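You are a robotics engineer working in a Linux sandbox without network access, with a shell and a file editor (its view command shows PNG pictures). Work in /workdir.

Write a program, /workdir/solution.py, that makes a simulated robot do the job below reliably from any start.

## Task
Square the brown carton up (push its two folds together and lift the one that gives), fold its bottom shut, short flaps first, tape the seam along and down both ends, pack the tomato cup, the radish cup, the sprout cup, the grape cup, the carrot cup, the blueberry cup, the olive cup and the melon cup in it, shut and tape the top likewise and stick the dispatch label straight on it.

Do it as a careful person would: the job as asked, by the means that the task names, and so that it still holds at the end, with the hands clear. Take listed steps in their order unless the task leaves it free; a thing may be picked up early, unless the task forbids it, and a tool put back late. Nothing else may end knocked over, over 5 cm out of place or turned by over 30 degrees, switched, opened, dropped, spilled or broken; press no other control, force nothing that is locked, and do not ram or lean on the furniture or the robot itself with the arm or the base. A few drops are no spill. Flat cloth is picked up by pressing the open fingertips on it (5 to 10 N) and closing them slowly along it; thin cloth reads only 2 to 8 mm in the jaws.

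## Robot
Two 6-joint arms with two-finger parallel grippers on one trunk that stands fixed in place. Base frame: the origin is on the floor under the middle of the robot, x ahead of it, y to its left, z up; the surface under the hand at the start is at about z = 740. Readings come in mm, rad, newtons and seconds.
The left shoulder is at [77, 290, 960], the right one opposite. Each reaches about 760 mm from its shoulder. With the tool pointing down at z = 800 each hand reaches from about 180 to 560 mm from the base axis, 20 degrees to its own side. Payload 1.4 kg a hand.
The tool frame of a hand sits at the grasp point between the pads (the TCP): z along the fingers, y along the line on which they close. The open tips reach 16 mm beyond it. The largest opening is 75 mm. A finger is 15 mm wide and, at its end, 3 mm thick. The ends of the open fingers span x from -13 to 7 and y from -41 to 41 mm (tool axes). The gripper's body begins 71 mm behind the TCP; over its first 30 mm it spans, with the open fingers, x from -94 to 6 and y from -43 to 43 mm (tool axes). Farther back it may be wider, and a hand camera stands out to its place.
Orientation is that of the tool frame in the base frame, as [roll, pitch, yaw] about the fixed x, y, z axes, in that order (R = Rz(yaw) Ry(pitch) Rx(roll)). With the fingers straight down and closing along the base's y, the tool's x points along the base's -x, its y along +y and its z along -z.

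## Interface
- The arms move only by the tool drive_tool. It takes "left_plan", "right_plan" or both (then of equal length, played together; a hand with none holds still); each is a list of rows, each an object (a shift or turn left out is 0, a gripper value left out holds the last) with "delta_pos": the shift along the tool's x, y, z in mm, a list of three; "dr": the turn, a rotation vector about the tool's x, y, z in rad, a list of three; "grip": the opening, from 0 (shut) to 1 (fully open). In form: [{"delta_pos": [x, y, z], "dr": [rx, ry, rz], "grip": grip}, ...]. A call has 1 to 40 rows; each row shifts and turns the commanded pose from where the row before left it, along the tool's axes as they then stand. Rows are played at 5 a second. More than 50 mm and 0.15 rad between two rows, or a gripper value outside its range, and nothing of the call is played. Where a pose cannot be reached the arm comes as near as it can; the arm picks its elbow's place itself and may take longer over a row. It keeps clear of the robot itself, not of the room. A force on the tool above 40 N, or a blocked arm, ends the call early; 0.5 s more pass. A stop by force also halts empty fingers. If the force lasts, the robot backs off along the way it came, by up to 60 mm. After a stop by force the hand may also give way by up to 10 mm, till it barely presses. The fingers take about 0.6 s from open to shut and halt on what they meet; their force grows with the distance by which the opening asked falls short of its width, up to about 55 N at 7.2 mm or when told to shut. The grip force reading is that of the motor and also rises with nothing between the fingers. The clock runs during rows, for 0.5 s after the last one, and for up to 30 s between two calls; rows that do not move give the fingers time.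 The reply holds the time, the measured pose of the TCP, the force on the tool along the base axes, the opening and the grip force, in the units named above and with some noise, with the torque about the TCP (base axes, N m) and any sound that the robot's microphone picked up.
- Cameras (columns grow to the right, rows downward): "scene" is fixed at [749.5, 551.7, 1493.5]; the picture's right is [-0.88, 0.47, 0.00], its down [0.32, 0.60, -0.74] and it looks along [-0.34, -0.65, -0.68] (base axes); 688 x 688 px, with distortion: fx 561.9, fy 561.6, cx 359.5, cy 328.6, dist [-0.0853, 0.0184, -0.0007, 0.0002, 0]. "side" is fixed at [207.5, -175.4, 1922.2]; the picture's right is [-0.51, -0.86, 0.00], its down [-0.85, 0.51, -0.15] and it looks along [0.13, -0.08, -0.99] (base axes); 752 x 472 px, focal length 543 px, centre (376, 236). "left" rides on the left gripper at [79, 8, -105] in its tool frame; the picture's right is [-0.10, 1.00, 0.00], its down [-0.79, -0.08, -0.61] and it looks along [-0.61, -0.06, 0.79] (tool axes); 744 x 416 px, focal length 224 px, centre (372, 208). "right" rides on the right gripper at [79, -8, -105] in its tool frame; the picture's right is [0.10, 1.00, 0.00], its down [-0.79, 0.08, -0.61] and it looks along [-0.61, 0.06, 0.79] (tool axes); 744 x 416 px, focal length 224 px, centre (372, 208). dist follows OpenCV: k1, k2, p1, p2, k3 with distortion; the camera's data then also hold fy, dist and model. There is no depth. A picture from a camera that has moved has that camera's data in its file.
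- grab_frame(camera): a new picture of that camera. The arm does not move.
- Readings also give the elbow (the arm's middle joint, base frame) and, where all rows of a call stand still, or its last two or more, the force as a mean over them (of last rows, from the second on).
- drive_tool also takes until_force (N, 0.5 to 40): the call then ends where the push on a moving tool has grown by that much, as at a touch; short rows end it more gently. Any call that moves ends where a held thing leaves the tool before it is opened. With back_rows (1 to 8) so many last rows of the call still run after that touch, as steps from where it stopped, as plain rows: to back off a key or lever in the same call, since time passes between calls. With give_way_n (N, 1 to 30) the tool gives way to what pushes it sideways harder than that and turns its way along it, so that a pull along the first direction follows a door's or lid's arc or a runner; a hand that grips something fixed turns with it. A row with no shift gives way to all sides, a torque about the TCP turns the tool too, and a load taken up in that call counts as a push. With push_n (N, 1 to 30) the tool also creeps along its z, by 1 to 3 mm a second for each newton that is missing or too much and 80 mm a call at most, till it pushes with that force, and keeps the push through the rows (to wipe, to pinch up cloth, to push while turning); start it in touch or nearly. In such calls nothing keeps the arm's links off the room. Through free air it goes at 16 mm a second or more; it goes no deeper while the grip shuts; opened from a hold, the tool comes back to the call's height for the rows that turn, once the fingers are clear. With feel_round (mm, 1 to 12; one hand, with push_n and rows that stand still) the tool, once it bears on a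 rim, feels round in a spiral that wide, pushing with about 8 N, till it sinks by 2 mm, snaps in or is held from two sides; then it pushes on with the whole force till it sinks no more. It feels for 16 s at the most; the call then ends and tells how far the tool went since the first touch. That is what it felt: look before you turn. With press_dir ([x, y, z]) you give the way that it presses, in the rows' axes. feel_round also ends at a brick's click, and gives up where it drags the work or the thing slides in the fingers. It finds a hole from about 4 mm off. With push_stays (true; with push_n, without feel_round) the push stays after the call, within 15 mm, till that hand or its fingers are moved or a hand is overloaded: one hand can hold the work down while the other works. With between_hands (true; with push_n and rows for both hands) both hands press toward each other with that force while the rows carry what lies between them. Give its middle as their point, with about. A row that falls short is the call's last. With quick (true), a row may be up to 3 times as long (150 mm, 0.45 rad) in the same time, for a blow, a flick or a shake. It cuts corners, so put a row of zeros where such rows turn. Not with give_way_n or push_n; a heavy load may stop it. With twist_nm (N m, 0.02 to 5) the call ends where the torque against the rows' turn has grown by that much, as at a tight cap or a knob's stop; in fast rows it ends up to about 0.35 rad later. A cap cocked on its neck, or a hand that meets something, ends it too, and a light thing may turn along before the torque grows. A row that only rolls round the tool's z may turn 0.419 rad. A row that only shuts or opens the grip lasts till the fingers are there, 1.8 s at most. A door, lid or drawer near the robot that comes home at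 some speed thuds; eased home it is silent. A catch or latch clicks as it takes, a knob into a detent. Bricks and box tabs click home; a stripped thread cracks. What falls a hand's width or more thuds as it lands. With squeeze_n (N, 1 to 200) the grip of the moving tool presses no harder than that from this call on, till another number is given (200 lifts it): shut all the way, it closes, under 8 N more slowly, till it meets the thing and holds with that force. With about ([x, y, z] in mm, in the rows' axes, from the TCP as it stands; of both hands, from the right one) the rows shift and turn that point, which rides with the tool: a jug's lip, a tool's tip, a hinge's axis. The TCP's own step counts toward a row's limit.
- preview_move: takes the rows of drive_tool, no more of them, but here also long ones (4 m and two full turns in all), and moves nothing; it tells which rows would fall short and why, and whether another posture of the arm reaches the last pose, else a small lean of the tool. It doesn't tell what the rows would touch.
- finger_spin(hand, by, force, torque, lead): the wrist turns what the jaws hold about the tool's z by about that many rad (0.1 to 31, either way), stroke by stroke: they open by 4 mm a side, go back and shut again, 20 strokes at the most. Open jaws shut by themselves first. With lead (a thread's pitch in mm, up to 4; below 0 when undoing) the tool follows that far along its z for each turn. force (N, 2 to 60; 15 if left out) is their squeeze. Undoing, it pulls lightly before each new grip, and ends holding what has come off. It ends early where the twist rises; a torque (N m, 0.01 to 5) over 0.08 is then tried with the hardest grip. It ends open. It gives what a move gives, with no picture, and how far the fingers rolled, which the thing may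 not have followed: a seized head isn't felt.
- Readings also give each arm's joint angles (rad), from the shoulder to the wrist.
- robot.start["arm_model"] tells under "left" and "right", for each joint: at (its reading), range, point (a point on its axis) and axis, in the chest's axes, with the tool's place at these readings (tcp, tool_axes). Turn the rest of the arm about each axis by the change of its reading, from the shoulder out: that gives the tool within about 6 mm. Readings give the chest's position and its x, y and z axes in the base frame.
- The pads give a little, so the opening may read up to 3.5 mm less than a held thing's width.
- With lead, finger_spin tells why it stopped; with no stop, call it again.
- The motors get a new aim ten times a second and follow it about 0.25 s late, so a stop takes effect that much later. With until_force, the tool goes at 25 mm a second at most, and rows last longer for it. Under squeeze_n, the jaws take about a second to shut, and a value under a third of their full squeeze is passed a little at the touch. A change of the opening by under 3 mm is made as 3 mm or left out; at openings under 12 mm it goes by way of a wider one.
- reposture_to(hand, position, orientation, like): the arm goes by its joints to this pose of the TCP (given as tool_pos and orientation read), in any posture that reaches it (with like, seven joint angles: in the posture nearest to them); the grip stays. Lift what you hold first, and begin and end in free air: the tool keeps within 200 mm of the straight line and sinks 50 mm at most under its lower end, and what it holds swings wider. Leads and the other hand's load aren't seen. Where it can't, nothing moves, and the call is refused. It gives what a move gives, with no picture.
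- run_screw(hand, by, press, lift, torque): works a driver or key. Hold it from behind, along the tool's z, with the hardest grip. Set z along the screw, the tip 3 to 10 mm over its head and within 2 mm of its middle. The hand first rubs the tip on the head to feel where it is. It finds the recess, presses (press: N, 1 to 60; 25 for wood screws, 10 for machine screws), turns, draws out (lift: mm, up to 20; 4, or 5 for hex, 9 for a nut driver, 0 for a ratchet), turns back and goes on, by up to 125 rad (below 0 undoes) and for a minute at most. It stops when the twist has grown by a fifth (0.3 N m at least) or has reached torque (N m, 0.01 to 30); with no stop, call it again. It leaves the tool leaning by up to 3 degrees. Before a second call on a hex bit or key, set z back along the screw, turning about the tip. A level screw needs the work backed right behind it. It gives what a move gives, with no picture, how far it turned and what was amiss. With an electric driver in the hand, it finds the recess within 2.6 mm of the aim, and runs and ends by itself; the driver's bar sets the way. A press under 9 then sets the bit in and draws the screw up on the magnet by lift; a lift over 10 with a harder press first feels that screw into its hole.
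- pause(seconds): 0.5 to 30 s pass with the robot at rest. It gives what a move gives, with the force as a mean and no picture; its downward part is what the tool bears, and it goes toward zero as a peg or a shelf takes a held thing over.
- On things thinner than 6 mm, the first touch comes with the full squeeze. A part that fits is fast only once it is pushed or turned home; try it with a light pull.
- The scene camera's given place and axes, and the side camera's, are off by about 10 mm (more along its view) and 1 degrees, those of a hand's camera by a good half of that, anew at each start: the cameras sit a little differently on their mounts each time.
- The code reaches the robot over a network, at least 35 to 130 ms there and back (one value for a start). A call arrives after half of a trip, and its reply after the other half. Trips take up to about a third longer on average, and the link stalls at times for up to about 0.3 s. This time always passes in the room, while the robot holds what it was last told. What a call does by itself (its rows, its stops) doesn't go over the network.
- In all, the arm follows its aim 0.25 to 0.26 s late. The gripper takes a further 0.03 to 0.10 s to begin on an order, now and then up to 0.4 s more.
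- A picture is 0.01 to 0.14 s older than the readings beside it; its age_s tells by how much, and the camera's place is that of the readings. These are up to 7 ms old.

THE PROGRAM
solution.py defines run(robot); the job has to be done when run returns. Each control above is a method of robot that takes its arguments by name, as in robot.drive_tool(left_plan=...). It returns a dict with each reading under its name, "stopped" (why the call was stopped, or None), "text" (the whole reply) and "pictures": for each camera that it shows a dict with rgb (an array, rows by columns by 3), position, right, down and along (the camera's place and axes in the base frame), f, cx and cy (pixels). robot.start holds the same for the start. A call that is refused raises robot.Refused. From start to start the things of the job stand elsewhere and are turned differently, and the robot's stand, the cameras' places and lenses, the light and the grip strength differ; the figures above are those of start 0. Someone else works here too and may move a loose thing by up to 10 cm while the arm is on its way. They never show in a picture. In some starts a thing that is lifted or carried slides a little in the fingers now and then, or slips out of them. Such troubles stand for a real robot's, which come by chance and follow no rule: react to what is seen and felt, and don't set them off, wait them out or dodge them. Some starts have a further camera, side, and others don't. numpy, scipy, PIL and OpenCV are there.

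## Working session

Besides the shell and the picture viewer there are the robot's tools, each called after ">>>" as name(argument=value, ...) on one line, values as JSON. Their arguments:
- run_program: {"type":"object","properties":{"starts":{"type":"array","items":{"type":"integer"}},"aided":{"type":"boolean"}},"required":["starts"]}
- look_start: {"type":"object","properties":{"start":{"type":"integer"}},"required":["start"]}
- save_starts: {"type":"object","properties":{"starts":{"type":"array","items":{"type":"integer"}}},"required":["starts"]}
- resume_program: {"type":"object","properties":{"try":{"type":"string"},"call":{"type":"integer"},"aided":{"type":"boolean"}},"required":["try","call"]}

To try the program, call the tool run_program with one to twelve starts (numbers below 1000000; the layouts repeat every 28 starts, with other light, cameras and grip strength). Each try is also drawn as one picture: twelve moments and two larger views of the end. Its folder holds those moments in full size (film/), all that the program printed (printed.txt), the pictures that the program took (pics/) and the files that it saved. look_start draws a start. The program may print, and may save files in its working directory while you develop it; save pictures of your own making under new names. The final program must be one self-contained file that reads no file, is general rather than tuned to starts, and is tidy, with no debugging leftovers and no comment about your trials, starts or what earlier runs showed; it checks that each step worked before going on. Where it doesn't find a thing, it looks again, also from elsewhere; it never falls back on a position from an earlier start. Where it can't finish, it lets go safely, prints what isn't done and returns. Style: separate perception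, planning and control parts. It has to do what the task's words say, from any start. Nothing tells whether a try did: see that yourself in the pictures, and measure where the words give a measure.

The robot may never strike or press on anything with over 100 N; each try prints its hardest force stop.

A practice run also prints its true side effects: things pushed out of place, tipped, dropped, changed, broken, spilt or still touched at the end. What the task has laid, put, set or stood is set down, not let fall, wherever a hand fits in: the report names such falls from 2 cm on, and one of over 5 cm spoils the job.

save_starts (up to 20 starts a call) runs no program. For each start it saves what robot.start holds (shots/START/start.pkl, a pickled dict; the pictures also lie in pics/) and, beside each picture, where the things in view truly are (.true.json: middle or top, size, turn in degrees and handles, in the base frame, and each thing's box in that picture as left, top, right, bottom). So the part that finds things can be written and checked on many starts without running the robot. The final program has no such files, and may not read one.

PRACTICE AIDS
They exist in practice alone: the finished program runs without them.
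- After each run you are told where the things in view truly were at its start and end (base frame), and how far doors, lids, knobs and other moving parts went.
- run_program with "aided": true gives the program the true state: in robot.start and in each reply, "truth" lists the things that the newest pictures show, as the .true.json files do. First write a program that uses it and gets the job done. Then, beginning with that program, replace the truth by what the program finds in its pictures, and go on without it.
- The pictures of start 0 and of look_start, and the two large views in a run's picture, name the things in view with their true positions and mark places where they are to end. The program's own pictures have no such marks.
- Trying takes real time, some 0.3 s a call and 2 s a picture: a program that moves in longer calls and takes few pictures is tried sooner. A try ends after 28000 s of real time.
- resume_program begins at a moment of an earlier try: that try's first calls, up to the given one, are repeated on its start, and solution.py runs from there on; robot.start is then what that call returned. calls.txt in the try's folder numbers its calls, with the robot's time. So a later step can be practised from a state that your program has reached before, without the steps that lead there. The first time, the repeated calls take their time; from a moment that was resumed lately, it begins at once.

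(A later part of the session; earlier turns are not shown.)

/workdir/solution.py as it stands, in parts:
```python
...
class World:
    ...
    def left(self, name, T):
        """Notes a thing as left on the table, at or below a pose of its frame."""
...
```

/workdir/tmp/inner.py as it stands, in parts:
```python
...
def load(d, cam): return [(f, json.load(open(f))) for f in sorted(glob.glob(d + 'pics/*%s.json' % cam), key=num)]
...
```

>>> run_program(starts=[423,424,425,426,427,428,429,430,431,432,433,434])

```text
start 423: the program ran to its end; ended at 134 s after 42 calls; force stops 0; side effects: none; picture: runs/161_start423/film.png
truly, at the start (base frame, mm): brown carton middle [332.0, 354.0, 742.0], turned -45.0 degrees; tomato cup middle [29.0, 482.0, 770.0], turned -150.0 degrees; brown carton inside top [303.0, 324.0, 828.0], turned -45.0 degrees; radish cup middle [631.0, -151.0, 770.0], turned -128.0 degrees; sprout cup middle [476.0, 462.0, 770.0], turned -130.0 degrees; grape cup middle [223.0, 499.0, 770.0], turned -91.0 degrees; carrot cup middle [455.0, 717.0, 770.0], turned 129.0 degrees; blueberry cup middle [228.0, 663.0, 770.0], turned -37.0 degrees; olive cup middle [332.0, 672.0, 770.0], turned 175.0 degrees; melon cup middle [158.0, 610.0, 770.0], turned -33.0 degrees; dispatch label middle [767.0, 25.0, 815.0], turned -45.0 degrees; brown carton back bottom flap middle [388.0, 169.0, 752.0], turned to 0.0 degrees (shut 90.0, open 0.0); brown carton right bottom flap middle [419.0, 143.0, 745.0], turned to -0.0 degrees (shut 90.0, open 0.0); brown carton left wall middle [304.0, 382.0, 749.0], turned to 2.0 degrees (shut 90.0, open 0.0); brown carton front bottom flap middle [268.0, 289.0, 742.0], turned to 0.0 degrees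 (shut 90.0, open 0.0); brown carton back wall middle [452.0, 233.0, 752.0], turned to 178.0 degrees (shut 90.0, open 0.0)
truly, at the end (base frame, mm): brown carton middle [332.0, 354.0, 742.0], turned -45.0 degrees; tomato cup middle [29.0, 482.0, 770.0], turned -150.0 degrees; brown carton inside top [303.0, 324.0, 828.0], turned -45.0 degrees; radish cup middle [631.0, -151.0, 770.0], turned -128.0 degrees; sprout cup middle [476.0, 462.0, 770.0], turned -130.0 degrees; grape cup middle [223.0, 499.0, 770.0], turned -91.0 degrees; carrot cup middle [455.0, 717.0, 770.0], turned 129.0 degrees; blueberry cup middle [228.0, 663.0, 770.0], turned -37.0 degrees; olive cup middle [332.0, 672.0, 770.0], turned 175.0 degrees; melon cup middle [158.0, 610.0, 770.0], turned -33.0 degrees; dispatch label middle [767.0, 25.0, 815.0], turned -45.0 degrees; brown carton left wall middle [304.0, 382.0, 749.0], turned to 2.0 degrees (shut 90.0, open 0.0); brown carton left top flap middle [366.0, 444.0, 749.0], turned to 0.0 degrees (shut 90.0, open 0.0); brown carton left bottom flap middle [242.0, 320.0, 749.0], turned to 0.0 degrees (shut 90.0, open 0.0); brown carton front top flap middle [397.0, 418.0, 742.0], turned to 0.0 degrees (shut 90.0, open 0.0); brown carton front bottom flap middle [268.0, 289.0, 742.0], turned to 0.0 degrees (shut 90.0, open 0.0)
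truly, parts that move: brown carton back bottom flap turns from 90 (shut) to 0 (open) degrees: 0 at the start, 0 to 0 on the way, 0 at the end; brown carton right bottom flap turns from 90 (shut) to 0 (open) degrees: -0 at the start, -0 to -0 on the way, -0 at the end; brown carton left wall turns from 90 (shut) to 0 (open) degrees: 2 at the start, 2 to 2 on the way, 2 at the end; brown carton front bottom flap turns from 90 (shut) to 0 (open) degrees: 0 at the start, 0 to 0 on the way, 0 at the end; brown carton back wall turns from 90 (shut) to 0 (open) degrees: 178 at the start, 178 to 178 on the way, 178 at the end; brown carton left top flap turns from 90 (shut) to 0 (open) degrees: 0 at the start, 0 to 0 on the way, 0 at the end; brown carton left bottom flap turns from 90 (shut) to 0 (open) degrees: 0 at the start, 0 to 0 on the way, 0 at the end; brown carton front top flap turns from 90 (shut) to 0 (open) degrees: 0 at the start, 0 to 0 on the way, 0 at the end
Stopped: no part of the table is in reach of both hands. Not done: find the things, lay the tape gun ready, square the carton up, stand it up, shut and tape its bottom, turn it over, pack the cups, shut and tape its top, put the tape gun back, stick the label on.

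start 424: the program ran to its end; ended at 2079 s after 1034 calls; force stops 0; side effects: none; picture: runs/161_start424/film.png
truly, at the start (base frame, mm): brown carton middle [372.0, 69.0, 742.0], turned -72.0 degrees; tomato cup middle [337.0, 268.0, 770.0], turned -91.0 degrees; brown carton inside top [332.0, 56.0, 828.0], turned -72.0 degrees; radish cup middle [393.0, -614.0, 770.0], turned 80.0 degrees; sprout cup middle [598.0, 48.0, 770.0], turned 148.0 degrees; grape cup middle [428.0, 281.0, 770.0], turned -70.0 degrees; carrot cup middle [594.0, 182.0, 770.0], turned 6.0 degrees; blueberry cup middle [533.0, 268.0, 770.0], turned -3.0 degrees; olive cup middle [631.0, -93.0, 770.0], turned 164.0 degrees; melon cup middle [515.0, 412.0, 770.0], turned 177.0 degrees; dispatch label middle [522.0, -605.0, 815.0], turned -103.0 degrees; red tape gun middle [454.0, -441.0, 769.0], turned 10.0 degrees; brown carton right bottom flap middle [355.0, -158.0, 745.0], turned to -0.0 degrees (shut 90.0, open 0.0); label feeder middle [547.0, -611.0, 777.0], turned -103.0 degrees; brown carton back bottom flap middle [339.0, -121.0, 752.0], turned to 0.0 degrees (shut 90.0, open 0.0); brown carton left wall middle [360.0, 107.0, 749.0], turned to 2.0 degrees (shut 90.0, open 0.0)
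truly, at the end (base frame, mm): brown carton middle [510.0, -76.0, 790.0], turned -83.0 degrees; dispatch label middle [472.0, -75.0, 840.0], turned 7.0 degrees; red tape gun middle [451.0, -439.0, 769.0], turned 10.0 degrees
truly, parts that move: brown carton right bottom flap turns from 90 (shut) to 0 (open) degrees: -0 at the start, -0 to 153.8 on the way, 89.7 at the end; brown carton back bottom flap turns from 90 (shut) to 0 (open) degrees: 0 at the start, -9.9 to 90.5 on the way, 90 at the end; brown carton left wall turns from 90 (shut) to 0 (open) degrees: 2 at the start, 2 to 118.8 on the way, 90.2 at the end; brown carton left top flap turns from 90 (shut) to 0 (open) degrees: 0 at the start, -0.3 to 107.3 on the way, 89.7 at the end; brown carton left bottom flap turns from 90 (shut) to 0 (open) degrees: 0 at the start, 0 to 152.9 on the way, 89.7 at the end; brown carton front top flap turns from 90 (shut) to 0 (open) degrees: 0 at the start, 0 to 90.3 on the way, 90 at the end; brown carton front bottom flap turns from 90 (shut) to 0 (open) degrees: 0 at the start, -7.4 to 90.5 on the way, 90 at the end; brown carton back wall turns from 90 (shut) to 0 (open) degrees: 178 at the start, 45 to 178 on the way, 89.8 at the end
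Trouble: the tape gun has slipped out of the right hand

start 425: the program ran to its end; ended at 1941 s after 964 calls; force stops 0; side effects: none; picture: runs/161_start425/film.png
truly, at the start (base frame, mm): brown carton middle [366.0, 56.0, 742.0], turned -105.0 degrees; tomato cup middle [211.0, 199.0, 770.0], turned -89.0 degrees; brown carton inside top [326.0, 67.0, 828.0], turned -105.0 degrees; radish cup middle [240.0, -665.0, 770.0], turned -138.0 degrees; sprout cup middle [317.0, 260.0, 770.0], turned 127.0 degrees; grape cup middle [232.0, 356.0, 770.0], turned 128.0 degrees; carrot cup middle [565.0, -40.0, 770.0], turned -180.0 degrees; blueberry cup middle [604.0, 282.0, 770.0], turned 138.0 degrees; olive cup middle [500.0, 235.0, 770.0], turned 29.0 degrees; melon cup middle [632.0, 164.0, 770.0], turned 107.0 degrees; dispatch label middle [388.0, -623.0, 815.0], turned -72.0 degrees; red tape gun middle [354.0, -441.0, 769.0], turned 10.0 degrees; label feeder middle [413.0, -615.0, 777.0], turned -72.0 degrees; brown carton right wall middle [311.0, -147.0, 745.0], turned to 2.0 degrees (shut 90.0, open 0.0); brown carton right top flap middle [396.0, -169.0, 745.0], turned to -0.0 degrees (shut 90.0, open 0.0); brown carton right bottom flap middle [227.0, -124.0, 745.0], turned to -0.0 degrees (shut 90.0, open 0.0)
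truly, at the end (base frame, mm): brown carton middle [521.0, -78.0, 790.0], turned -83.0 degrees; dispatch label middle [483.0, -80.0, 840.0], turned 8.0 degrees; red tape gun middle [359.0, -445.0, 769.0], turned 11.0 degrees; label feeder middle [413.0, -615.0, 777.0], turned -72.0 degrees
truly, parts that move: brown carton right wall turns from 90 (shut) to 0 (open) degrees: 2 at the start, 2 to 135 on the way, 90.8 at the end; brown carton right top flap turns from 90 (shut) to 0 (open) degrees: -0 at the start, -0 to 107.3 on the way, 89.9 at the end; brown carton right bottom flap turns from 90 (shut) to 0 (open) degrees: -0 at the start, -0 to 157 on the way, 89.7 at the end; brown carton left bottom flap turns from 90 (shut) to 0 (open) degrees: 0 at the start, 0 to 150.8 on the way, 89.7 at the end; brown carton left wall turns from 90 (shut) to 0 (open) degrees: 2 at the start, 2 to 119 on the way, 90.8 at the end; brown carton front bottom flap turns from 90 (shut) to 0 (open) degrees: 0 at the start, -5.9 to 90.6 on the way, 90 at the end; brown carton left top flap turns from 90 (shut) to 0 (open) degrees: 0 at the start, 0 to 107.3 on the way, 89.9 at the end; brown carton front top flap turns from 90 (shut) to 0 (open) degrees: 0 at the start, 0 to 90.3 on the way, 90 at the end

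start 426: the program ran to its end; ended at 2017 s after 973 calls; force stops 0; side effects: none; picture: runs/161_start426/film.png
truly, at the start (base frame, mm): brown carton middle [361.0, -87.0, 742.0], turned -87.0 degrees; tomato cup middle [366.0, 153.0, 770.0], turned 28.0 degrees; brown carton inside top [319.0, -89.0, 828.0], turned -87.0 degrees; radish cup middle [345.0, -699.0, 770.0], turned -45.0 degrees; sprout cup middle [366.0, 324.0, 770.0], turned 116.0 degrees; grape cup middle [507.0, 254.0, 770.0], turned -99.0 degrees; carrot cup middle [658.0, 9.0, 770.0], turned 137.0 degrees; blueberry cup middle [714.0, 200.0, 770.0], turned 132.0 degrees; olive cup middle [701.0, 111.0, 770.0], turned 71.0 degrees; melon cup middle [567.0, 117.0, 770.0], turned -6.0 degrees; dispatch label middle [519.0, -643.0, 815.0], turned -85.0 degrees; brown carton left bottom flap middle [271.0, -52.0, 749.0], turned to 0.0 degrees (shut 90.0, open 0.0); brown carton front bottom flap middle [270.0, -92.0, 742.0], turned to 0.0 degrees (shut 90.0, open 0.0); brown carton left wall middle [359.0, -47.0, 749.0], turned to 2.0 degrees (shut 90.0, open 0.0); brown carton back bottom flap middle [279.0, -262.0, 752.0], turned to 0.0 degrees (shut 90.0, open 0.0); brown carton back wall middle [370.0, -257.0, 752.0], turned to 178.0 degrees (shut 90.0, open 0.0)
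truly, at the end (base frame, mm): brown carton middle [524.0, -79.0, 790.0], turned -84.0 degrees; dispatch label middle [480.0, -84.0, 840.0], turned 6.0 degrees; red tape gun middle [450.0, -493.0, 769.0], turned 11.0 degrees
truly, parts that move: brown carton left bottom flap turns from 90 (shut) to 0 (open) degrees: 0 at the start, 0 to 151.8 on the way, 89.7 at the end; brown carton front bottom flap turns from 90 (shut) to 0 (open) degrees: 0 at the start, -2.2 to 90.6 on the way, 90 at the end; brown carton left wall turns from 90 (shut) to 0 (open) degrees: 2 at the start, 2 to 117.9 on the way, 90.8 at the end; brown carton back bottom flap turns from 90 (shut) to 0 (open) degrees: 0 at the start, -7.9 to 90.4 on the way, 90 at the end; brown carton back wall turns from 90 (shut) to 0 (open) degrees: 178 at the start, 45 to 178 on the way, 89.2 at the end; brown carton right bottom flap turns from 90 (shut) to 0 (open) degrees: -0 at the start, -0 to 157.6 on the way, 89.7 at the end; brown carton right wall turns from 90 (shut) to 0 (open) degrees: 2 at the start, 2 to 135 on the way, 90.8 at the end; brown carton left top flap turns from 90 (shut) to 0 (open) degrees: 0 at the start, -0.1 to 107.3 on the way, 89.8 at the end

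start 427: the program ran to its end; ended at 1981 s after 972 calls; force stops 0; side effects: none; picture: runs/161_start427/film.png
truly, at the start (base frame, mm): brown carton middle [433.0, 85.0, 742.0], turned -88.0 degrees; tomato cup middle [454.0, 291.0, 770.0], turned -24.0 degrees; brown carton inside top [391.0, 84.0, 828.0], turned -88.0 degrees; radish cup middle [301.0, -511.0, 770.0], turned 147.0 degrees; sprout cup middle [309.0, 308.0, 770.0], turned 41.0 degrees; grape cup middle [739.0, 357.0, 770.0], turned -164.0 degrees; carrot cup middle [420.0, 378.0, 770.0], turned 70.0 degrees; blueberry cup middle [635.0, 218.0, 770.0], turned -166.0 degrees; olive cup middle [609.0, 304.0, 770.0], turned 56.0 degrees; melon cup middle [724.0, 228.0, 770.0], turned -132.0 degrees; dispatch label middle [490.0, -489.0, 815.0], turned -86.0 degrees; brown carton back bottom flap middle [348.0, -88.0, 752.0], turned to 0.0 degrees (shut 90.0, open 0.0); brown carton back wall middle [440.0, -85.0, 752.0], turned to 178.0 degrees (shut 90.0, open 0.0); brown carton front bottom flap middle [342.0, 82.0, 742.0], turned to 0.0 degrees (shut 90.0, open 0.0); brown carton left bottom flap middle [344.0, 122.0, 749.0], turned to 0.0 degrees (shut 90.0, open 0.0); brown carton left wall middle [431.0, 125.0, 749.0], turned to 2.0 degrees (shut 90.0, open 0.0)
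truly, at the end (base frame, mm): brown carton middle [516.0, -77.0, 790.0], turned -83.0 degrees; dispatch label middle [477.0, -80.0, 840.0], turned 6.0 degrees; key fob middle [305.0, -895.0, 748.0], turned -78.0 degrees
truly, parts that move: brown carton back bottom flap turns from 90 (shut) to 0 (open) degrees: 0 at the start, -8.9 to 90.4 on the way, 90 at the end; brown carton back wall turns from 90 (shut) to 0 (open) degrees: 178 at the start, 45 to 178 on the way, 89.2 at the end; brown carton front bottom flap turns from 90 (shut) to 0 (open) degrees: 0 at the start, -2.5 to 90.6 on the way, 90 at the end; brown carton left bottom flap turns from 90 (shut) to 0 (open) degrees: 0 at the start, 0 to 158.1 on the way, 89.7 at the end; brown carton left wall turns from 90 (shut) to 0 (open) degrees: 2 at the start, 2 to 116.8 on the way, 90.8 at the end; brown carton left top flap turns from 90 (shut) to 0 (open) degrees: 0 at the start, -1.4 to 107.3 on the way, 89.8 at the end; brown carton front top flap turns from 90 (shut) to 0 (open) degrees: 0 at the start, 0 to 90.3 on the way, 90 at the end; brown carton back top flap turns from 90 (shut) to 0 (open) degrees: 0 at the start, -5.6 to 90.3 on the way, 89.9 at the end

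start 428: the program ran to its end; ended at 1980 s after 1015 calls; force stops 0; side effects: none; picture: runs/161_start428/film.png
truly, at the start (base frame, mm): brown carton middle [408.0, 50.0, 742.0], turned -76.0 degrees; tomato cup middle [371.0, 306.0, 770.0], turned -105.0 degrees; brown carton inside top [368.0, 39.0, 828.0], turned -76.0 degrees; radish cup middle [346.0, -505.0, 770.0], turned 162.0 degrees; sprout cup middle [264.0, 454.0, 770.0], turned 172.0 degrees; grape cup middle [276.0, 249.0, 770.0], turned 7.0 degrees; carrot cup middle [493.0, 305.0, 770.0], turned 127.0 degrees; blueberry cup middle [439.0, 463.0, 770.0], turned 61.0 degrees; olive cup middle [611.0, -8.0, 770.0], turned -152.0 degrees; melon cup middle [704.0, 360.0, 770.0], turned -4.0 degrees; dispatch label middle [514.0, -479.0, 815.0], turned -88.0 degrees; red tape gun middle [404.0, -341.0, 769.0], turned 10.0 degrees; brown carton left wall middle [399.0, 88.0, 749.0], turned to 2.0 degrees (shut 90.0, open 0.0); brown carton left bottom flap middle [314.0, 67.0, 749.0], turned to 0.0 degrees (shut 90.0, open 0.0); label feeder middle [540.0, -479.0, 777.0], turned -88.0 degrees; brown carton left top flap middle [483.0, 110.0, 749.0], turned to 0.0 degrees (shut 90.0, open 0.0)
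truly, at the end (base frame, mm): brown carton middle [511.0, -76.0, 790.0], turned -82.0 degrees; dispatch label middle [471.0, -78.0, 840.0], turned 8.0 degrees; key fob middle [255.0, -895.0, 748.0], turned -78.0 degrees; red tape gun middle [406.0, -341.0, 769.0], turned 10.0 degrees
truly, parts that move: brown carton left wall turns from 90 (shut) to 0 (open) degrees: 2 at the start, 2 to 125.8 on the way, 90 at the end; brown carton left bottom flap turns from 90 (shut) to 0 (open) degrees: 0 at the start, 0 to 155.9 on the way, 89.7 at the end; brown carton left top flap turns from 90 (shut) to 0 (open) degrees: 0 at the start, -0.6 to 106.5 on the way, 89.8 at the end; brown carton back bottom flap turns from 90 (shut) to 0 (open) degrees: 0 at the start, -9.9 to 90.4 on the way, 90 at the end; brown carton back wall turns from 90 (shut) to 0 (open) degrees: 178 at the start, 45 to 178 on the way, 90 at the end; brown carton front bottom flap turns from 90 (shut) to 0 (open) degrees: 0 at the start, -1.3 to 90.6 on the way, 90 at the end; brown carton front top flap turns from 90 (shut) to 0 (open) degrees: 0 at the start, 0 to 90.3 on the way, 90.1 at the end; brown carton right bottom flap turns from 90 (shut) to 0 (open) degrees: -0 at the start, -0 to 152.8 on the way, 89.7 at the end
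Trouble: the blueberry has slipped out of the left hand
Trouble: the blueberry has slipped out of the left hand

start 429: the program ran to its end; ended at 1951 s after 943 calls; force stops 0; side effects: none; picture: runs/161_start429/film.png
truly, at the start (base frame, mm): brown carton middle [458.0, 63.0, 742.0], turned -113.0 degrees; tomato cup middle [482.0, 371.0, 770.0], turned 51.0 degrees; brown carton inside top [419.0, 79.0, 828.0], turned -113.0 degrees; radish cup middle [332.0, -514.0, 770.0], turned -168.0 degrees; sprout cup middle [376.0, 298.0, 770.0], turned -93.0 degrees; grape cup middle [384.0, 392.0, 770.0], turned 114.0 degrees; carrot cup middle [576.0, 261.0, 770.0], turned 0.0 degrees; blueberry cup middle [666.0, 238.0, 770.0], turned -51.0 degrees; olive cup middle [629.0, 66.0, 770.0], turned -99.0 degrees; melon cup middle [755.0, 394.0, 770.0], turned -133.0 degrees; dispatch label middle [603.0, -493.0, 815.0], turned -119.0 degrees; brown carton back bottom flap middle [308.0, -58.0, 752.0], turned to 0.0 degrees (shut 90.0, open 0.0); brown carton right bottom flap middle [296.0, -97.0, 745.0], turned to -0.0 degrees (shut 90.0, open 0.0); brown carton back wall middle [392.0, -94.0, 752.0], turned to 178.0 degrees (shut 90.0, open 0.0); brown carton front bottom flap middle [374.0, 98.0, 742.0], turned to 0.0 degrees (shut 90.0, open 0.0); brown carton back top flap middle [476.0, -129.0, 752.0], turned to 0.0 degrees (shut 90.0, open 0.0)
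truly, at the end (base frame, mm): brown carton middle [515.0, -76.0, 790.0], turned -83.0 degrees; dispatch label middle [474.0, -80.0, 840.0], turned 7.0 degrees; key fob middle [305.0, -895.0, 748.0], turned -78.0 degrees
truly, parts that move: brown carton back bottom flap turns from 90 (shut) to 0 (open) degrees: 0 at the start, -9.8 to 90.4 on the way, 90 at the end; brown carton right bottom flap turns from 90 (shut) to 0 (open) degrees: -0 at the start, -0 to 151.7 on the way, 89.7 at the end; brown carton back wall turns from 90 (shut) to 0 (open) degrees: 178 at the start, 45 to 178 on the way, 89.5 at the end; brown carton front bottom flap turns from 90 (shut) to 0 (open) degrees: 0 at the start, -2.3 to 90.4 on the way, 90 at the end; brown carton back top flap turns from 90 (shut) to 0 (open) degrees: 0 at the start, -4.7 to 90.3 on the way, 89.9 at the end; brown carton left bottom flap turns from 90 (shut) to 0 (open) degrees: 0 at the start, 0 to 160.1 on the way, 89.7 at the end; brown carton left wall turns from 90 (shut) to 0 (open) degrees: 2 at the start, 2 to 119.6 on the way, 90.5 at the end; brown carton left top flap turns from 90 (shut) to 0 (open) degrees: 0 at the start, 0 to 107.3 on the way, 89.7 at the end

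start 430: the program ran to its end; ended at 1889 s after 926 calls; force stops 0; side effects: none; picture: runs/161_start430/film.png
truly, at the start (base frame, mm): brown carton middle [485.0, 65.0, 742.0], turned -90.0 degrees; tomato cup middle [374.0, 297.0, 770.0], turned 28.0 degrees; brown carton inside top [443.0, 65.0, 828.0], turned -90.0 degrees; radish cup middle [534.0, -580.0, 770.0], turned 1.0 degrees; sprout cup middle [373.0, 399.0, 770.0], turned 3.0 degrees; grape cup middle [672.0, 159.0, 770.0], turned 95.0 degrees; carrot cup middle [452.0, 387.0, 770.0], turned 155.0 degrees; blueberry cup middle [649.0, 358.0, 770.0], turned -7.0 degrees; olive cup middle [700.0, 28.0, 770.0], turned -163.0 degrees; melon cup middle [806.0, 327.0, 770.0], turned -148.0 degrees; dispatch label middle [560.0, -475.0, 815.0], turned -90.0 degrees; brown carton back bottom flap middle [394.0, -105.0, 752.0], turned to 0.0 degrees (shut 90.0, open 0.0); brown carton front bottom flap middle [394.0, 65.0, 742.0], turned to 0.0 degrees (shut 90.0, open 0.0); brown carton left bottom flap middle [398.0, 105.0, 749.0], turned to 0.0 degrees (shut 90.0, open 0.0); brown carton back wall middle [485.0, -105.0, 752.0], turned to 178.0 degrees (shut 90.0, open 0.0); brown carton left wall middle [485.0, 105.0, 749.0], turned to 2.0 degrees (shut 90.0, open 0.0)
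truly, at the end (base frame, mm): brown carton middle [514.0, -78.0, 790.0], turned -83.0 degrees; dispatch label middle [478.0, -85.0, 840.0], turned 8.0 degrees
truly, parts that move: brown carton back bottom flap turns from 90 (shut) to 0 (open) degrees: 0 at the start, -7.5 to 90.3 on the way, 90 at the end; brown carton front bottom flap turns from 90 (shut) to 0 (open) degrees: 0 at the start, -4.3 to 90.5 on the way, 90 at the end; brown carton left bottom flap turns from 90 (shut) to 0 (open) degrees: 0 at the start, 0 to 152.5 on the way, 89.7 at the end; brown carton back wall turns from 90 (shut) to 0 (open) degrees: 178 at the start, 45 to 178 on the way, 89.3 at the end; brown carton left wall turns from 90 (shut) to 0 (open) degrees: 2 at the start, 2 to 123.3 on the way, 90.7 at the end; brown carton left top flap turns from 90 (shut) to 0 (open) degrees: 0 at the start, -0.2 to 107.3 on the way, 89.7 at the end; brown carton front top flap turns from 90 (shut) to 0 (open) degrees: 0 at the start, 0 to 90.3 on the way, 90 at the end; brown carton right bottom flap turns from 90 (shut) to 0 (open) degrees: -0 at the start, -0 to 155.3 on the way, 89.7 at the end

start 431: the program ran to its end; ended at 1898 s after 941 calls; force stops 0; side effects: none; picture: runs/161_start431/film.png
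truly, at the start (base frame, mm): brown carton middle [435.0, 65.0, 742.0], turned -90.0 degrees; tomato cup middle [408.0, 251.0, 770.0], turned 72.0 degrees; brown carton inside top [393.0, 65.0, 828.0], turned -90.0 degrees; radish cup middle [323.0, -532.0, 770.0], turned 174.0 degrees; sprout cup middle [404.0, 373.0, 770.0], turned 97.0 degrees; grape cup middle [504.0, 273.0, 770.0], turned 157.0 degrees; carrot cup middle [660.0, 352.0, 770.0], turned 110.0 degrees; blueberry cup middle [569.0, 384.0, 770.0], turned 164.0 degrees; olive cup middle [620.0, 210.0, 770.0], turned -94.0 degrees; melon cup middle [778.0, 278.0, 770.0], turned -145.0 degrees; dispatch label middle [510.0, -475.0, 815.0], turned -90.0 degrees; brown carton back bottom flap middle [344.0, -105.0, 752.0], turned to 0.0 degrees (shut 90.0, open 0.0); brown carton back wall middle [435.0, -105.0, 752.0], turned to 178.0 degrees (shut 90.0, open 0.0); brown carton front bottom flap middle [344.0, 65.0, 742.0], turned to 0.0 degrees (shut 90.0, open 0.0); brown carton left bottom flap middle [348.0, 105.0, 749.0], turned to 0.0 degrees (shut 90.0, open 0.0); brown carton left wall middle [435.0, 105.0, 749.0], turned to 2.0 degrees (shut 90.0, open 0.0)
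truly, at the end (base frame, mm): brown carton middle [519.0, -81.0, 790.0], turned -85.0 degrees; dispatch label middle [479.0, -85.0, 840.0], turned 5.0 degrees; key fob middle [305.0, -895.0, 748.0], turned -78.0 degrees
truly, parts that move: brown carton back bottom flap turns from 90 (shut) to 0 (open) degrees: 0 at the start, -9.6 to 90.4 on the way, 90 at the end; brown carton back wall turns from 90 (shut) to 0 (open) degrees: 178 at the start, 45 to 178 on the way, 89.2 at the end; brown carton front bottom flap turns from 90 (shut) to 0 (open) degrees: 0 at the start, -4.7 to 90.5 on the way, 90.1 at the end; brown carton left bottom flap turns from 90 (shut) to 0 (open) degrees: 0 at the start, 0 to 157.6 on the way, 89.7 at the end; brown carton left wall turns from 90 (shut) to 0 (open) degrees: 2 at the start, 2 to 120.7 on the way, 90.8 at the end; brown carton left top flap turns from 90 (shut) to 0 (open) degrees: 0 at the start, -1.5 to 107.3 on the way, 89.8 at the end; brown carton front top flap turns from 90 (shut) to 0 (open) degrees: 0 at the start, 0 to 90.3 on the way, 90.1 at the end; brown carton right bottom flap turns from 90 (shut) to 0 (open) degrees: -0 at the start, -0 to 153.1 on the way, 89.7 at the end

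start 432: the program ran to its end; ended at 331 s after 170 calls; force stops 0; side effects: tomato cup on the floor; picture: runs/161_start432/film.png
truly, at the start (base frame, mm): brown carton middle [380.0, -8.0, 742.0], turned -83.0 degrees; tomato cup middle [366.0, 196.0, 770.0], turned 55.0 degrees; brown carton inside top [339.0, -13.0, 828.0], turned -83.0 degrees; radish cup middle [343.0, -566.0, 770.0], turned -57.0 degrees; sprout cup middle [381.0, 369.0, 770.0], turned -176.0 degrees; grape cup middle [516.0, 225.0, 770.0], turned 151.0 degrees; carrot cup middle [597.0, 56.0, 770.0], turned -44.0 degrees; blueberry cup middle [586.0, 311.0, 770.0], turned 161.0 degrees; olive cup middle [476.0, 363.0, 770.0], turned -5.0 degrees; melon cup middle [676.0, 225.0, 770.0], turned 137.0 degrees; dispatch label middle [551.0, -537.0, 815.0], turned -84.0 degrees; brown carton back bottom flap middle [312.0, -188.0, 752.0], turned to 0.0 degrees (shut 90.0, open 0.0); brown carton front bottom flap middle [290.0, -19.0, 742.0], turned to 0.0 degrees (shut 90.0, open 0.0); brown carton back wall middle [402.0, -176.0, 752.0], turned to 178.0 degrees (shut 90.0, open 0.0); brown carton left bottom flap middle [289.0, 21.0, 749.0], turned to 0.0 degrees (shut 90.0, open 0.0); brown carton right bottom flap middle [321.0, -227.0, 745.0], turned to -0.0 degrees (shut 90.0, open 0.0)
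truly, at the end (base frame, mm): brown carton middle [380.0, -8.0, 742.0], turned -83.0 degrees; tomato cup middle [18.0, 529.0, 24.0], turned -118.0 degrees; brown carton inside top [339.0, -13.0, 828.0], turned -83.0 degrees; radish cup middle [446.0, -600.0, 770.0], turned -6.0 degrees; sprout cup middle [381.0, 369.0, 770.0], turned -176.0 degrees; grape cup middle [474.0, 251.0, 770.0], turned 164.0 degrees; carrot cup middle [325.0, 300.0, 770.0], turned 25.0 degrees; blueberry cup middle [586.0, 311.0, 770.0], turned 161.0 degrees; olive cup middle [476.0, 363.0, 770.0], turned -5.0 degrees; melon cup middle [676.0, 225.0, 770.0], turned 137.0 degrees; dispatch label middle [551.0, -537.0, 815.0], turned -84.0 degrees; red tape gun middle [454.0, -391.0, 769.0], turned 10.0 degrees
truly, parts that move: brown carton back bottom flap turns from 90 (shut) to 0 (open) degrees: 0 at the start, 0 to 0 on the way, 0 at the end; brown carton front bottom flap turns from 90 (shut) to 0 (open) degrees: 0 at the start, 0 to 0 on the way, 0 at the end; brown carton back wall turns from 90 (shut) to 0 (open) degrees: 178 at the start, 178 to 178 on the way, 178 at the end; brown carton left bottom flap turns from 90 (shut) to 0 (open) degrees: 0 at the start, 0 to 0 on the way, 0 at the end; brown carton right bottom flap turns from 90 (shut) to 0 (open) degrees: -0 at the start, -0 to -0 on the way, -0 at the end; brown carton left wall turns from 90 (shut) to 0 (open) degrees: 2 at the start, 2 to 2 on the way, 2 at the end; brown carton left top flap turns from 90 (shut) to 0 (open) degrees: 0 at the start, 0 to 0 on the way, 0 at the end; brown carton front top flap turns from 90 (shut) to 0 (open) degrees: 0 at the start, 0 to 0 on the way, 0 at the end
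Trouble: the tomato has slipped out of the left hand
Trouble: the tomato has slipped out of the left hand
Trouble: the tomato cup is not to be seen
Trouble: the tomato cup is not to be seen
Trouble: the tomato cup is not to be seen
Stopped: the cups cannot be moved out of the way. Not done: lay the tape gun ready, square the carton up, stand it up, shut and tape its bottom, turn it over, pack the cups, shut and tape its top, put the tape gun back, stick the label on.

start 433: the program ran to its end; ended at 1936 s after 952 calls; force stops 0; side effects: none; picture: runs/161_start433/film.png
truly, at the start (base frame, mm): brown carton middle [335.0, 65.0, 742.0], turned -90.0 degrees; tomato cup middle [226.0, 351.0, 770.0], turned -24.0 degrees; brown carton inside top [293.0, 65.0, 828.0], turned -90.0 degrees; radish cup middle [275.0, -515.0, 770.0], turned 91.0 degrees; sprout cup middle [516.0, 184.0, 770.0], turned -35.0 degrees; grape cup middle [370.0, 261.0, 770.0], turned -164.0 degrees; carrot cup middle [389.0, 447.0, 770.0], turned -98.0 degrees; blueberry cup middle [536.0, 405.0, 770.0], turned -48.0 degrees; olive cup middle [553.0, 101.0, 770.0], turned 94.0 degrees; melon cup middle [624.0, 394.0, 770.0], turned -179.0 degrees; dispatch label middle [410.0, -475.0, 815.0], turned -90.0 degrees; brown carton back bottom flap middle [244.0, -105.0, 752.0], turned to 0.0 degrees (shut 90.0, open 0.0); brown carton back wall middle [335.0, -105.0, 752.0], turned to 178.0 degrees (shut 90.0, open 0.0); brown carton left wall middle [335.0, 105.0, 749.0], turned to 2.0 degrees (shut 90.0, open 0.0); brown carton front bottom flap middle [244.0, 65.0, 742.0], turned to 0.0 degrees (shut 90.0, open 0.0); brown carton left bottom flap middle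 [248.0, 105.0, 749.0], turned to 0.0 degrees (shut 90.0, open 0.0)
truly, at the end (base frame, mm): brown carton middle [527.0, -73.0, 790.0], turned -87.0 degrees; dispatch label middle [488.0, -74.0, 840.0], turned 3.0 degrees; label feeder middle [436.0, -475.0, 777.0], turned -90.0 degrees; red tape gun middle [357.0, -339.0, 769.0], turned 11.0 degrees; key fob middle [205.0, -895.0, 748.0], turned -78.0 degrees
truly, parts that move: brown carton back bottom flap turns from 90 (shut) to 0 (open) degrees: 0 at the start, -10.4 to 90.4 on the way, 90 at the end; brown carton back wall turns from 90 (shut) to 0 (open) degrees: 178 at the start, 45 to 178 on the way, 89 at the end; brown carton left wall turns from 90 (shut) to 0 (open) degrees: 2 at the start, 2 to 120.1 on the way, 91 at the end; brown carton front bottom flap turns from 90 (shut) to 0 (open) degrees: 0 at the start, -3.4 to 90.6 on the way, 90 at the end; brown carton left bottom flap turns from 90 (shut) to 0 (open) degrees: 0 at the start, 0 to 150.4 on the way, 89.7 at the end; brown carton left top flap turns from 90 (shut) to 0 (open) degrees: 0 at the start, -1.2 to 107.3 on the way, 89.9 at the end; brown carton front top flap turns from 90 (shut) to 0 (open) degrees: 0 at the start, 0 to 90.3 on the way, 90.1 at the end; brown carton back top flap turns from 90 (shut) to 0 (open) degrees: 0 at the start, -5.2 to 90.3 on the way, 90.1 at the end

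start 434: the program ran to its end; ended at 2065 s after 1026 calls; force stops 0; side effects: none; picture: runs/161_start434/film.png
truly, at the start (base frame, mm): brown carton middle [422.0, -26.0, 742.0], turned -87.0 degrees; tomato cup middle [322.0, 164.0, 770.0], turned -125.0 degrees; brown carton inside top [380.0, -28.0, 828.0], turned -87.0 degrees; radish cup middle [346.0, -678.0, 770.0], turned 64.0 degrees; sprout cup middle [429.0, 283.0, 770.0], turned -127.0 degrees; grape cup middle [609.0, 172.0, 770.0], turned 0.0 degrees; carrot cup middle [658.0, 95.0, 770.0], turned 22.0 degrees; blueberry cup middle [474.0, 153.0, 770.0], turned -14.0 degrees; olive cup middle [524.0, 340.0, 770.0], turned -137.0 degrees; melon cup middle [634.0, -96.0, 770.0], turned 47.0 degrees; dispatch label middle [493.0, -660.0, 815.0], turned -93.0 degrees; brown carton left bottom flap middle [333.0, 10.0, 749.0], turned to 0.0 degrees (shut 90.0, open 0.0); brown carton back bottom flap middle [339.0, -200.0, 752.0], turned to 0.0 degrees (shut 90.0, open 0.0); brown carton left wall middle [421.0, 14.0, 749.0], turned to 2.0 degrees (shut 90.0, open 0.0); brown carton front bottom flap middle [331.0, -30.0, 742.0], turned to 0.0 degrees (shut 90.0, open 0.0); brown carton back wall middle [430.0, -196.0, 752.0], turned to 178.0 degrees (shut 90.0, open 0.0)
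truly, at the end (base frame, mm): brown carton middle [518.0, -86.0, 790.0], turned -83.0 degrees; dispatch label middle [473.0, -90.0, 840.0], turned 8.0 degrees; red tape gun middle [450.0, -488.0, 769.0], turned 10.0 degrees
truly, parts that move: brown carton left bottom flap turns from 90 (shut) to 0 (open) degrees: 0 at the start, 0 to 159.7 on the way, 89.7 at the end; brown carton back bottom flap turns from 90 (shut) to 0 (open) degrees: 0 at the start, -6.9 to 90.5 on the way, 90 at the end; brown carton left wall turns from 90 (shut) to 0 (open) degrees: 2 at the start, 2 to 118 on the way, 90.1 at the end; brown carton front bottom flap turns from 90 (shut) to 0 (open) degrees: 0 at the start, -5.2 to 90.6 on the way, 90 at the end; brown carton back wall turns from 90 (shut) to 0 (open) degrees: 178 at the start, 45 to 178 on the way, 89.9 at the end; brown carton left top flap turns from 90 (shut) to 0 (open) degrees: 0 at the start, -1.6 to 107.3 on the way, 89.7 at the end; brown carton front top flap turns from 90 (shut) to 0 (open) degrees: 0 at the start, 0 to 90.3 on the way, 90 at the end; brown carton back top flap turns from 90 (shut) to 0 (open) degrees: 0 at the start, -9.3 to 90.3 on the way, 90 at the end
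Trouble: the grape has slipped out of the left hand
Trouble: the tape gun has slid in the fingers
```

```bash
cd /workdir && cmp solution.py tmp/final_v7.py && echo same && wc -l solution.py && cat tmp/end2.py && echo ------- && cat tmp/inner.py
```

```text
same
3597 solution.py
import sys, glob, json, numpy as np, cv2
from PIL import Image, ImageDraw
def proj(j,P):
    P=np.atleast_2d(P)-j['position']; c=np.stack([P@j['right'],P@j['down'],P@j['along']],1)
    return c[:,:2]/c[:,2:]*j['f']+[j['cx'],j['cy']], c[:,2]
run=sys.argv[1]; tiles=[]; S=240
C=np.array([435,-85,800.])
for s in sys.argv[2:]:
    d=f'runs/{run}_start{s}/'
    f=sorted(glob.glob(d+'pics/*scene.json'))[0]; j=json.load(open(f)); w,h=Image.open(f[:-4]+'png').size
    im=Image.open(sorted(glob.glob(d+'film/*.png'))[-1]).convert('RGB'); k=min(640/w,400/h)
    (p,),(z,)=proj(j,C); r=150*j['f']/z*k; p=p*k+[(640-w*k)/2,(400-h*k)/2]
    t=im.crop((p[0]-r,p[1]-r,p[0]+r,p[1]+r)).resize((S,S),Image.LANCZOS); ImageDraw.Draw(t).text((4,4),s,fill='yellow'); tiles.append(t)
    f=sorted(glob.glob(d+'pics/*left.json'),key=lambda f:int(f.split('/')[-1].split('_')[0]))[-1]; j=json.load(open(f))
    P,_=proj(j,C+np.array([[x,y,z] for x in(-95,95) for y in(-135,135) for z in(-50,40)])); lo,hi=P.min(0),P.max(0); p=(lo+hi)/2; r=(hi-lo).max()/2
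    tiles.append(Image.open(f[:-4]+'png').convert('RGB').crop((p[0]-r,p[1]-r,p[0]+r,p[1]+r)).resize((S,S),Image.LANCZOS))
n=6; sheet=Image.new('RGB',(S*n,S*((len(tiles)+n-1)//n)))
for i,t in enumerate(tiles): sheet.paste(t,((i%n)*S,(i//n)*S))
sheet.save('tmp/m.png')
-------
"""inner.py RUN starts...: per start the packed carton, the two bottom ends and the two top ends just after taping."""
import sys, glob, json, numpy as np
from PIL import Image, ImageDraw
run, S, tiles = sys.argv[1], 140, []
num = lambda f: int(f.split('/')[-1].split('_')[0])
def load(d, cam): return [(f, json.load(open(f))) for f in sorted(glob.glob(d + 'pics/*%s.json' % cam), key=num)]
def crop(f, j, P, r):
    c = (np.array(P) - j['position']) @ np.array([j['right'], j['down'], j['along']]).T
    p = c[:2] / c[2] * j['f'] + [j['cx'], j['cy']]; r = r * j['f'] / c[2]
    return Image.open(f[:-4] + 'png').convert('RGB').crop((p[0] - r, p[1] - r, p[0] + r, p[1] + r)).resize((S, S), Image.LANCZOS)
for s in sys.argv[2:]:
    d = f'runs/{run}_start{s}/'; L = load(d, 'left'); P = np.array([j['position'] for _, j in L])
    near = np.linalg.norm(P[:, None] - P[None], axis=2) < 25; ok = (np.abs(P[:, 1] - 30) < 70) & (np.abs(P[:, 0] - 394) < 90) & (P[:, 2] > 1090)
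    k = np.flatnonzero(near[np.argmax(near.sum(1) * ok)])[-1]
    row = [crop(*L[k], [P[k][0], P[k][1], 800], 135)]; ImageDraw.Draw(row[0]).text((2, 2), s, fill='yellow')
    W = [(f, j) for f, j in load(d, 'right') if -110 < j['position'][1] + 0 * 1 < 130 and j['along'][1] < 0] 
    W = [(f, j) for f, j in load(d, 'right') if j['along'][1] > 0.45 and -470 < j['position'][1] < -300 and 280 < j['position'][0] < 560 and j['position'][2] < 1100]
    row += [crop(f, j, np.array(j['position']) + 230 * np.array(j['along']), 170) for f, j in W[-4:]]
    tiles += row + [Image.new('RGB', (S, S))] * (5 - len(row)); print(s, len(W), end='; ')
n = 10; sheet = Image.new('RGB', (S * n, S * ((len(tiles) + n - 1) // n)))
for i, t in enumerate(tiles): sheet.paste(t, ((i % n) * S, (i // n) * S))
sheet.save('tmp/m.png')
```

```bash
cd /workdir && python3 tmp/end2.py 161 424 425 426 427 428 429 430 431 433 434 && python3 -c "
from PIL import Image
print(Image.open('tmp/m.png').size)"
```

```text
(1440, 960)
```

View /workdir/tmp/m.png

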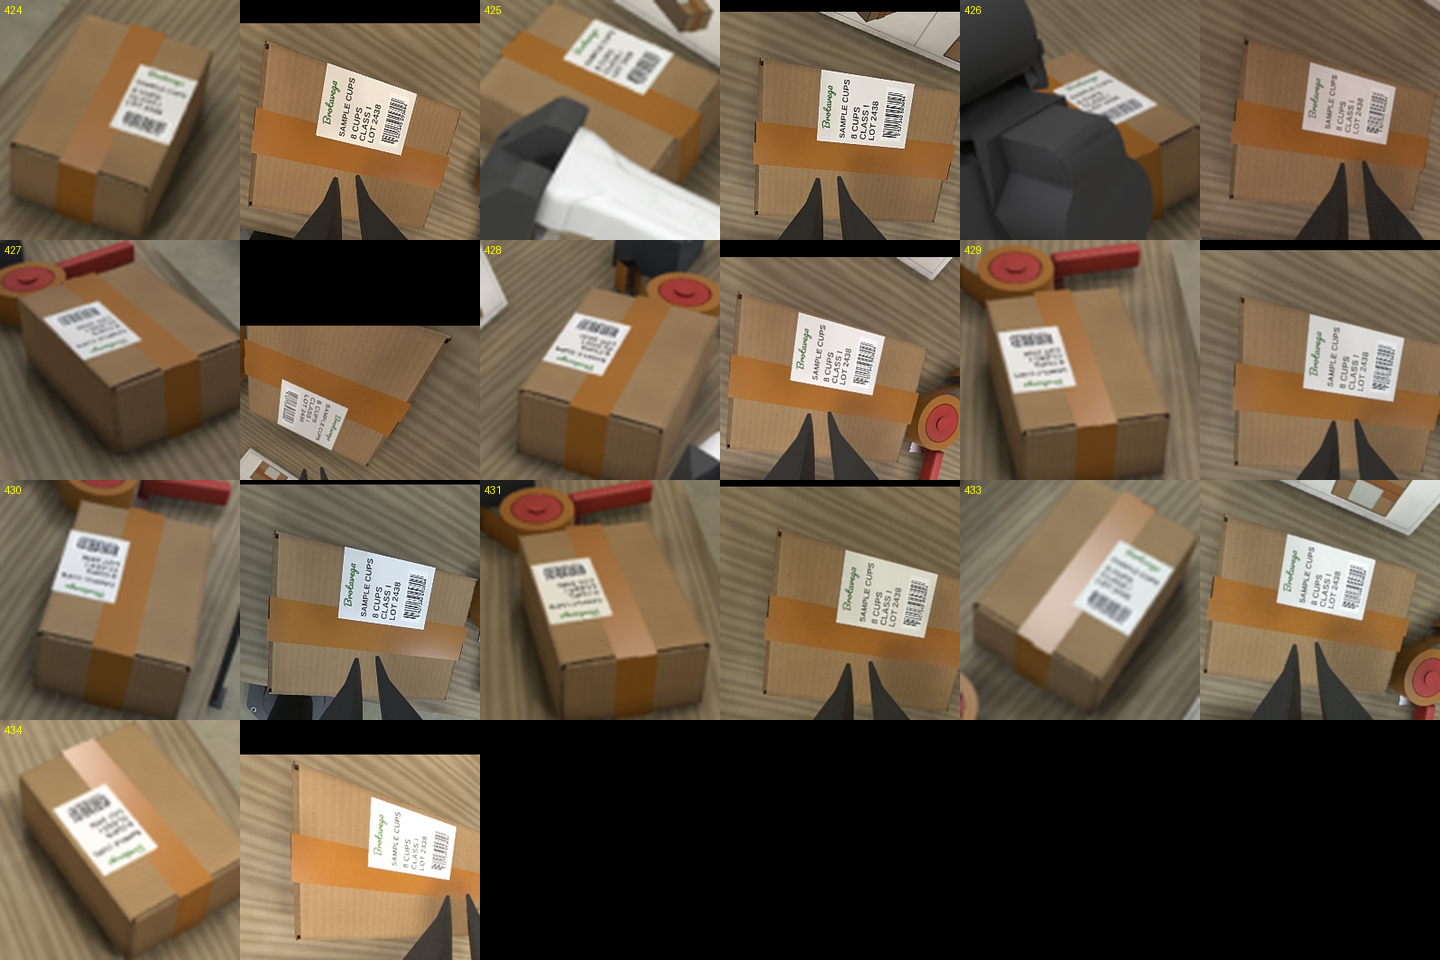

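```bash
cd /workdir && ls runs/161_start425/ && cat runs/161_start425/printed.txt | head -80 && head -5 runs/161_start425/calls.txt && grep -n "grab_frame" runs/161_start425/calls.txt | wc -l && ls runs/161_start425/pics | grep left.png | tr '\n' ' '
```

```text
calls.txt
film
film.png
pics
printed.txt
solution.py
1 3.0 s drive_tool
2 6.0 s drive_tool
3 6.1 s grab_frame
4 6.1 s grab_frame
5 13.4 s drive_tool
213
000_left.png 008_left.png 010_left.png 022_left.png 025_left.png 028_left.png 030_left.png 033_left.png 036_left.png 038_left.png 040_left.png 043_left.png 081_left.png 086_left.png 097_left.png 1006_left.png 1010_left.png 103_left.png 134_left.png 145_left.png 161_left.png 168_left.png 193_left.png 217_left.png 232_left.png 256_left.png 330_left.png 352_left.png 370_left.png 418_left.png 435_left.png 450_left.png 458_left.png 462_left.png 466_left.png 492_left.png 524_left.png 528_left.png 533_left.png 553_left.png 557_left.png 559_left.png 564_left.png 574_left.png 579_left.png 601_left.png 605_left.png 610_left.png 624_left.png 628_left.png 630_left.png 635_left.png 645_left.png 651_left.png 672_left.png 676_left.png 681_left.png 701_left.png 705_left.png 711_left.png 726_left.png 737_left.png 756_left.png 790_left.png 861_left.png 884_left.png 902_left.png 949_left.png 
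```

```bash
cd /workdir && grep -n "def pack\|def seal_top\|def run\|def check_pack\|def count\|def packed\|def verify" solution.py; sed -n "$(grep -n '^def run' solution.py | cut -d: -f1),\$p" solution.py | head -90
cat > tmp/cont.py <<'E'
import sys, glob, json, numpy as np
from PIL import Image, ImageDraw
run,S,rows=sys.argv[1],150,[]
num=lambda f:int(f.split('/')[-1].split('_')[0])
for s in sys.argv[2:]:
    d=f'runs/{run}_start{s}/'
    L=[(f,json.load(open(f))) for f in sorted(glob.glob(d+'pics/*left.json'),key=num)]
    print(s,[(num(f),*np.round(j['position']).astype(int).tolist()) for f,j in L[-16:]])
E
python3 tmp/cont.py 161 425 434
```

```text
1584:def packing_lean(hand, spot):
2074:def packing_site(site):
2655:    def packed_cup(self, name):
2842:    def pack(self, name, slot):
3527:    def pack(self):
3544:    def seal_top(self):
3584:def run(robot):
def run(robot):
    job = Job(robot)
    steps = job.steps()
    try:
        while steps:
            steps[0][1]()
            steps.pop(0)
    except Exception as trouble:
        print("Stopped: %s. Not done: %s." % (trouble, ", ".join(name for name, _ in steps)))
            job.free_hands()
    for hand in HANDS:
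            job.arms.park(hand)
425 [(672, 344, 66, 1164), (676, 334, 323, 1039), (681, 378, 325, 931), (701, 371, 58, 1159), (705, 493, 202, 1040), (711, 502, 201, 883), (726, 345, 65, 1164), (737, 310, 154, 1136), (756, 300, 165, 1116), (790, 316, 165, 1121), (861, 317, 157, 1114), (884, 285, 159, 1096), (902, 318, 153, 1114), (949, 317, 158, 1102), (1006, 312, 160, 1115), (1010, 412, 11, 1085)]
434 [(720, 526, 28, 1054), (722, 523, 25, 1051), (726, 549, 67, 840), (736, 267, 298, 1051), (742, 266, 308, 869), (756, 380, 70, 1242), (767, 312, 143, 1122), (786, 298, 172, 1120), (819, 306, 153, 1104), (889, 311, 154, 1096), (910, 300, 146, 1109), (927, 300, 147, 1095), (963, 294, 143, 1106), (1012, 308, 138, 1101), (1067, 315, 140, 1103), (1071, 410, -15, 1099)]
```

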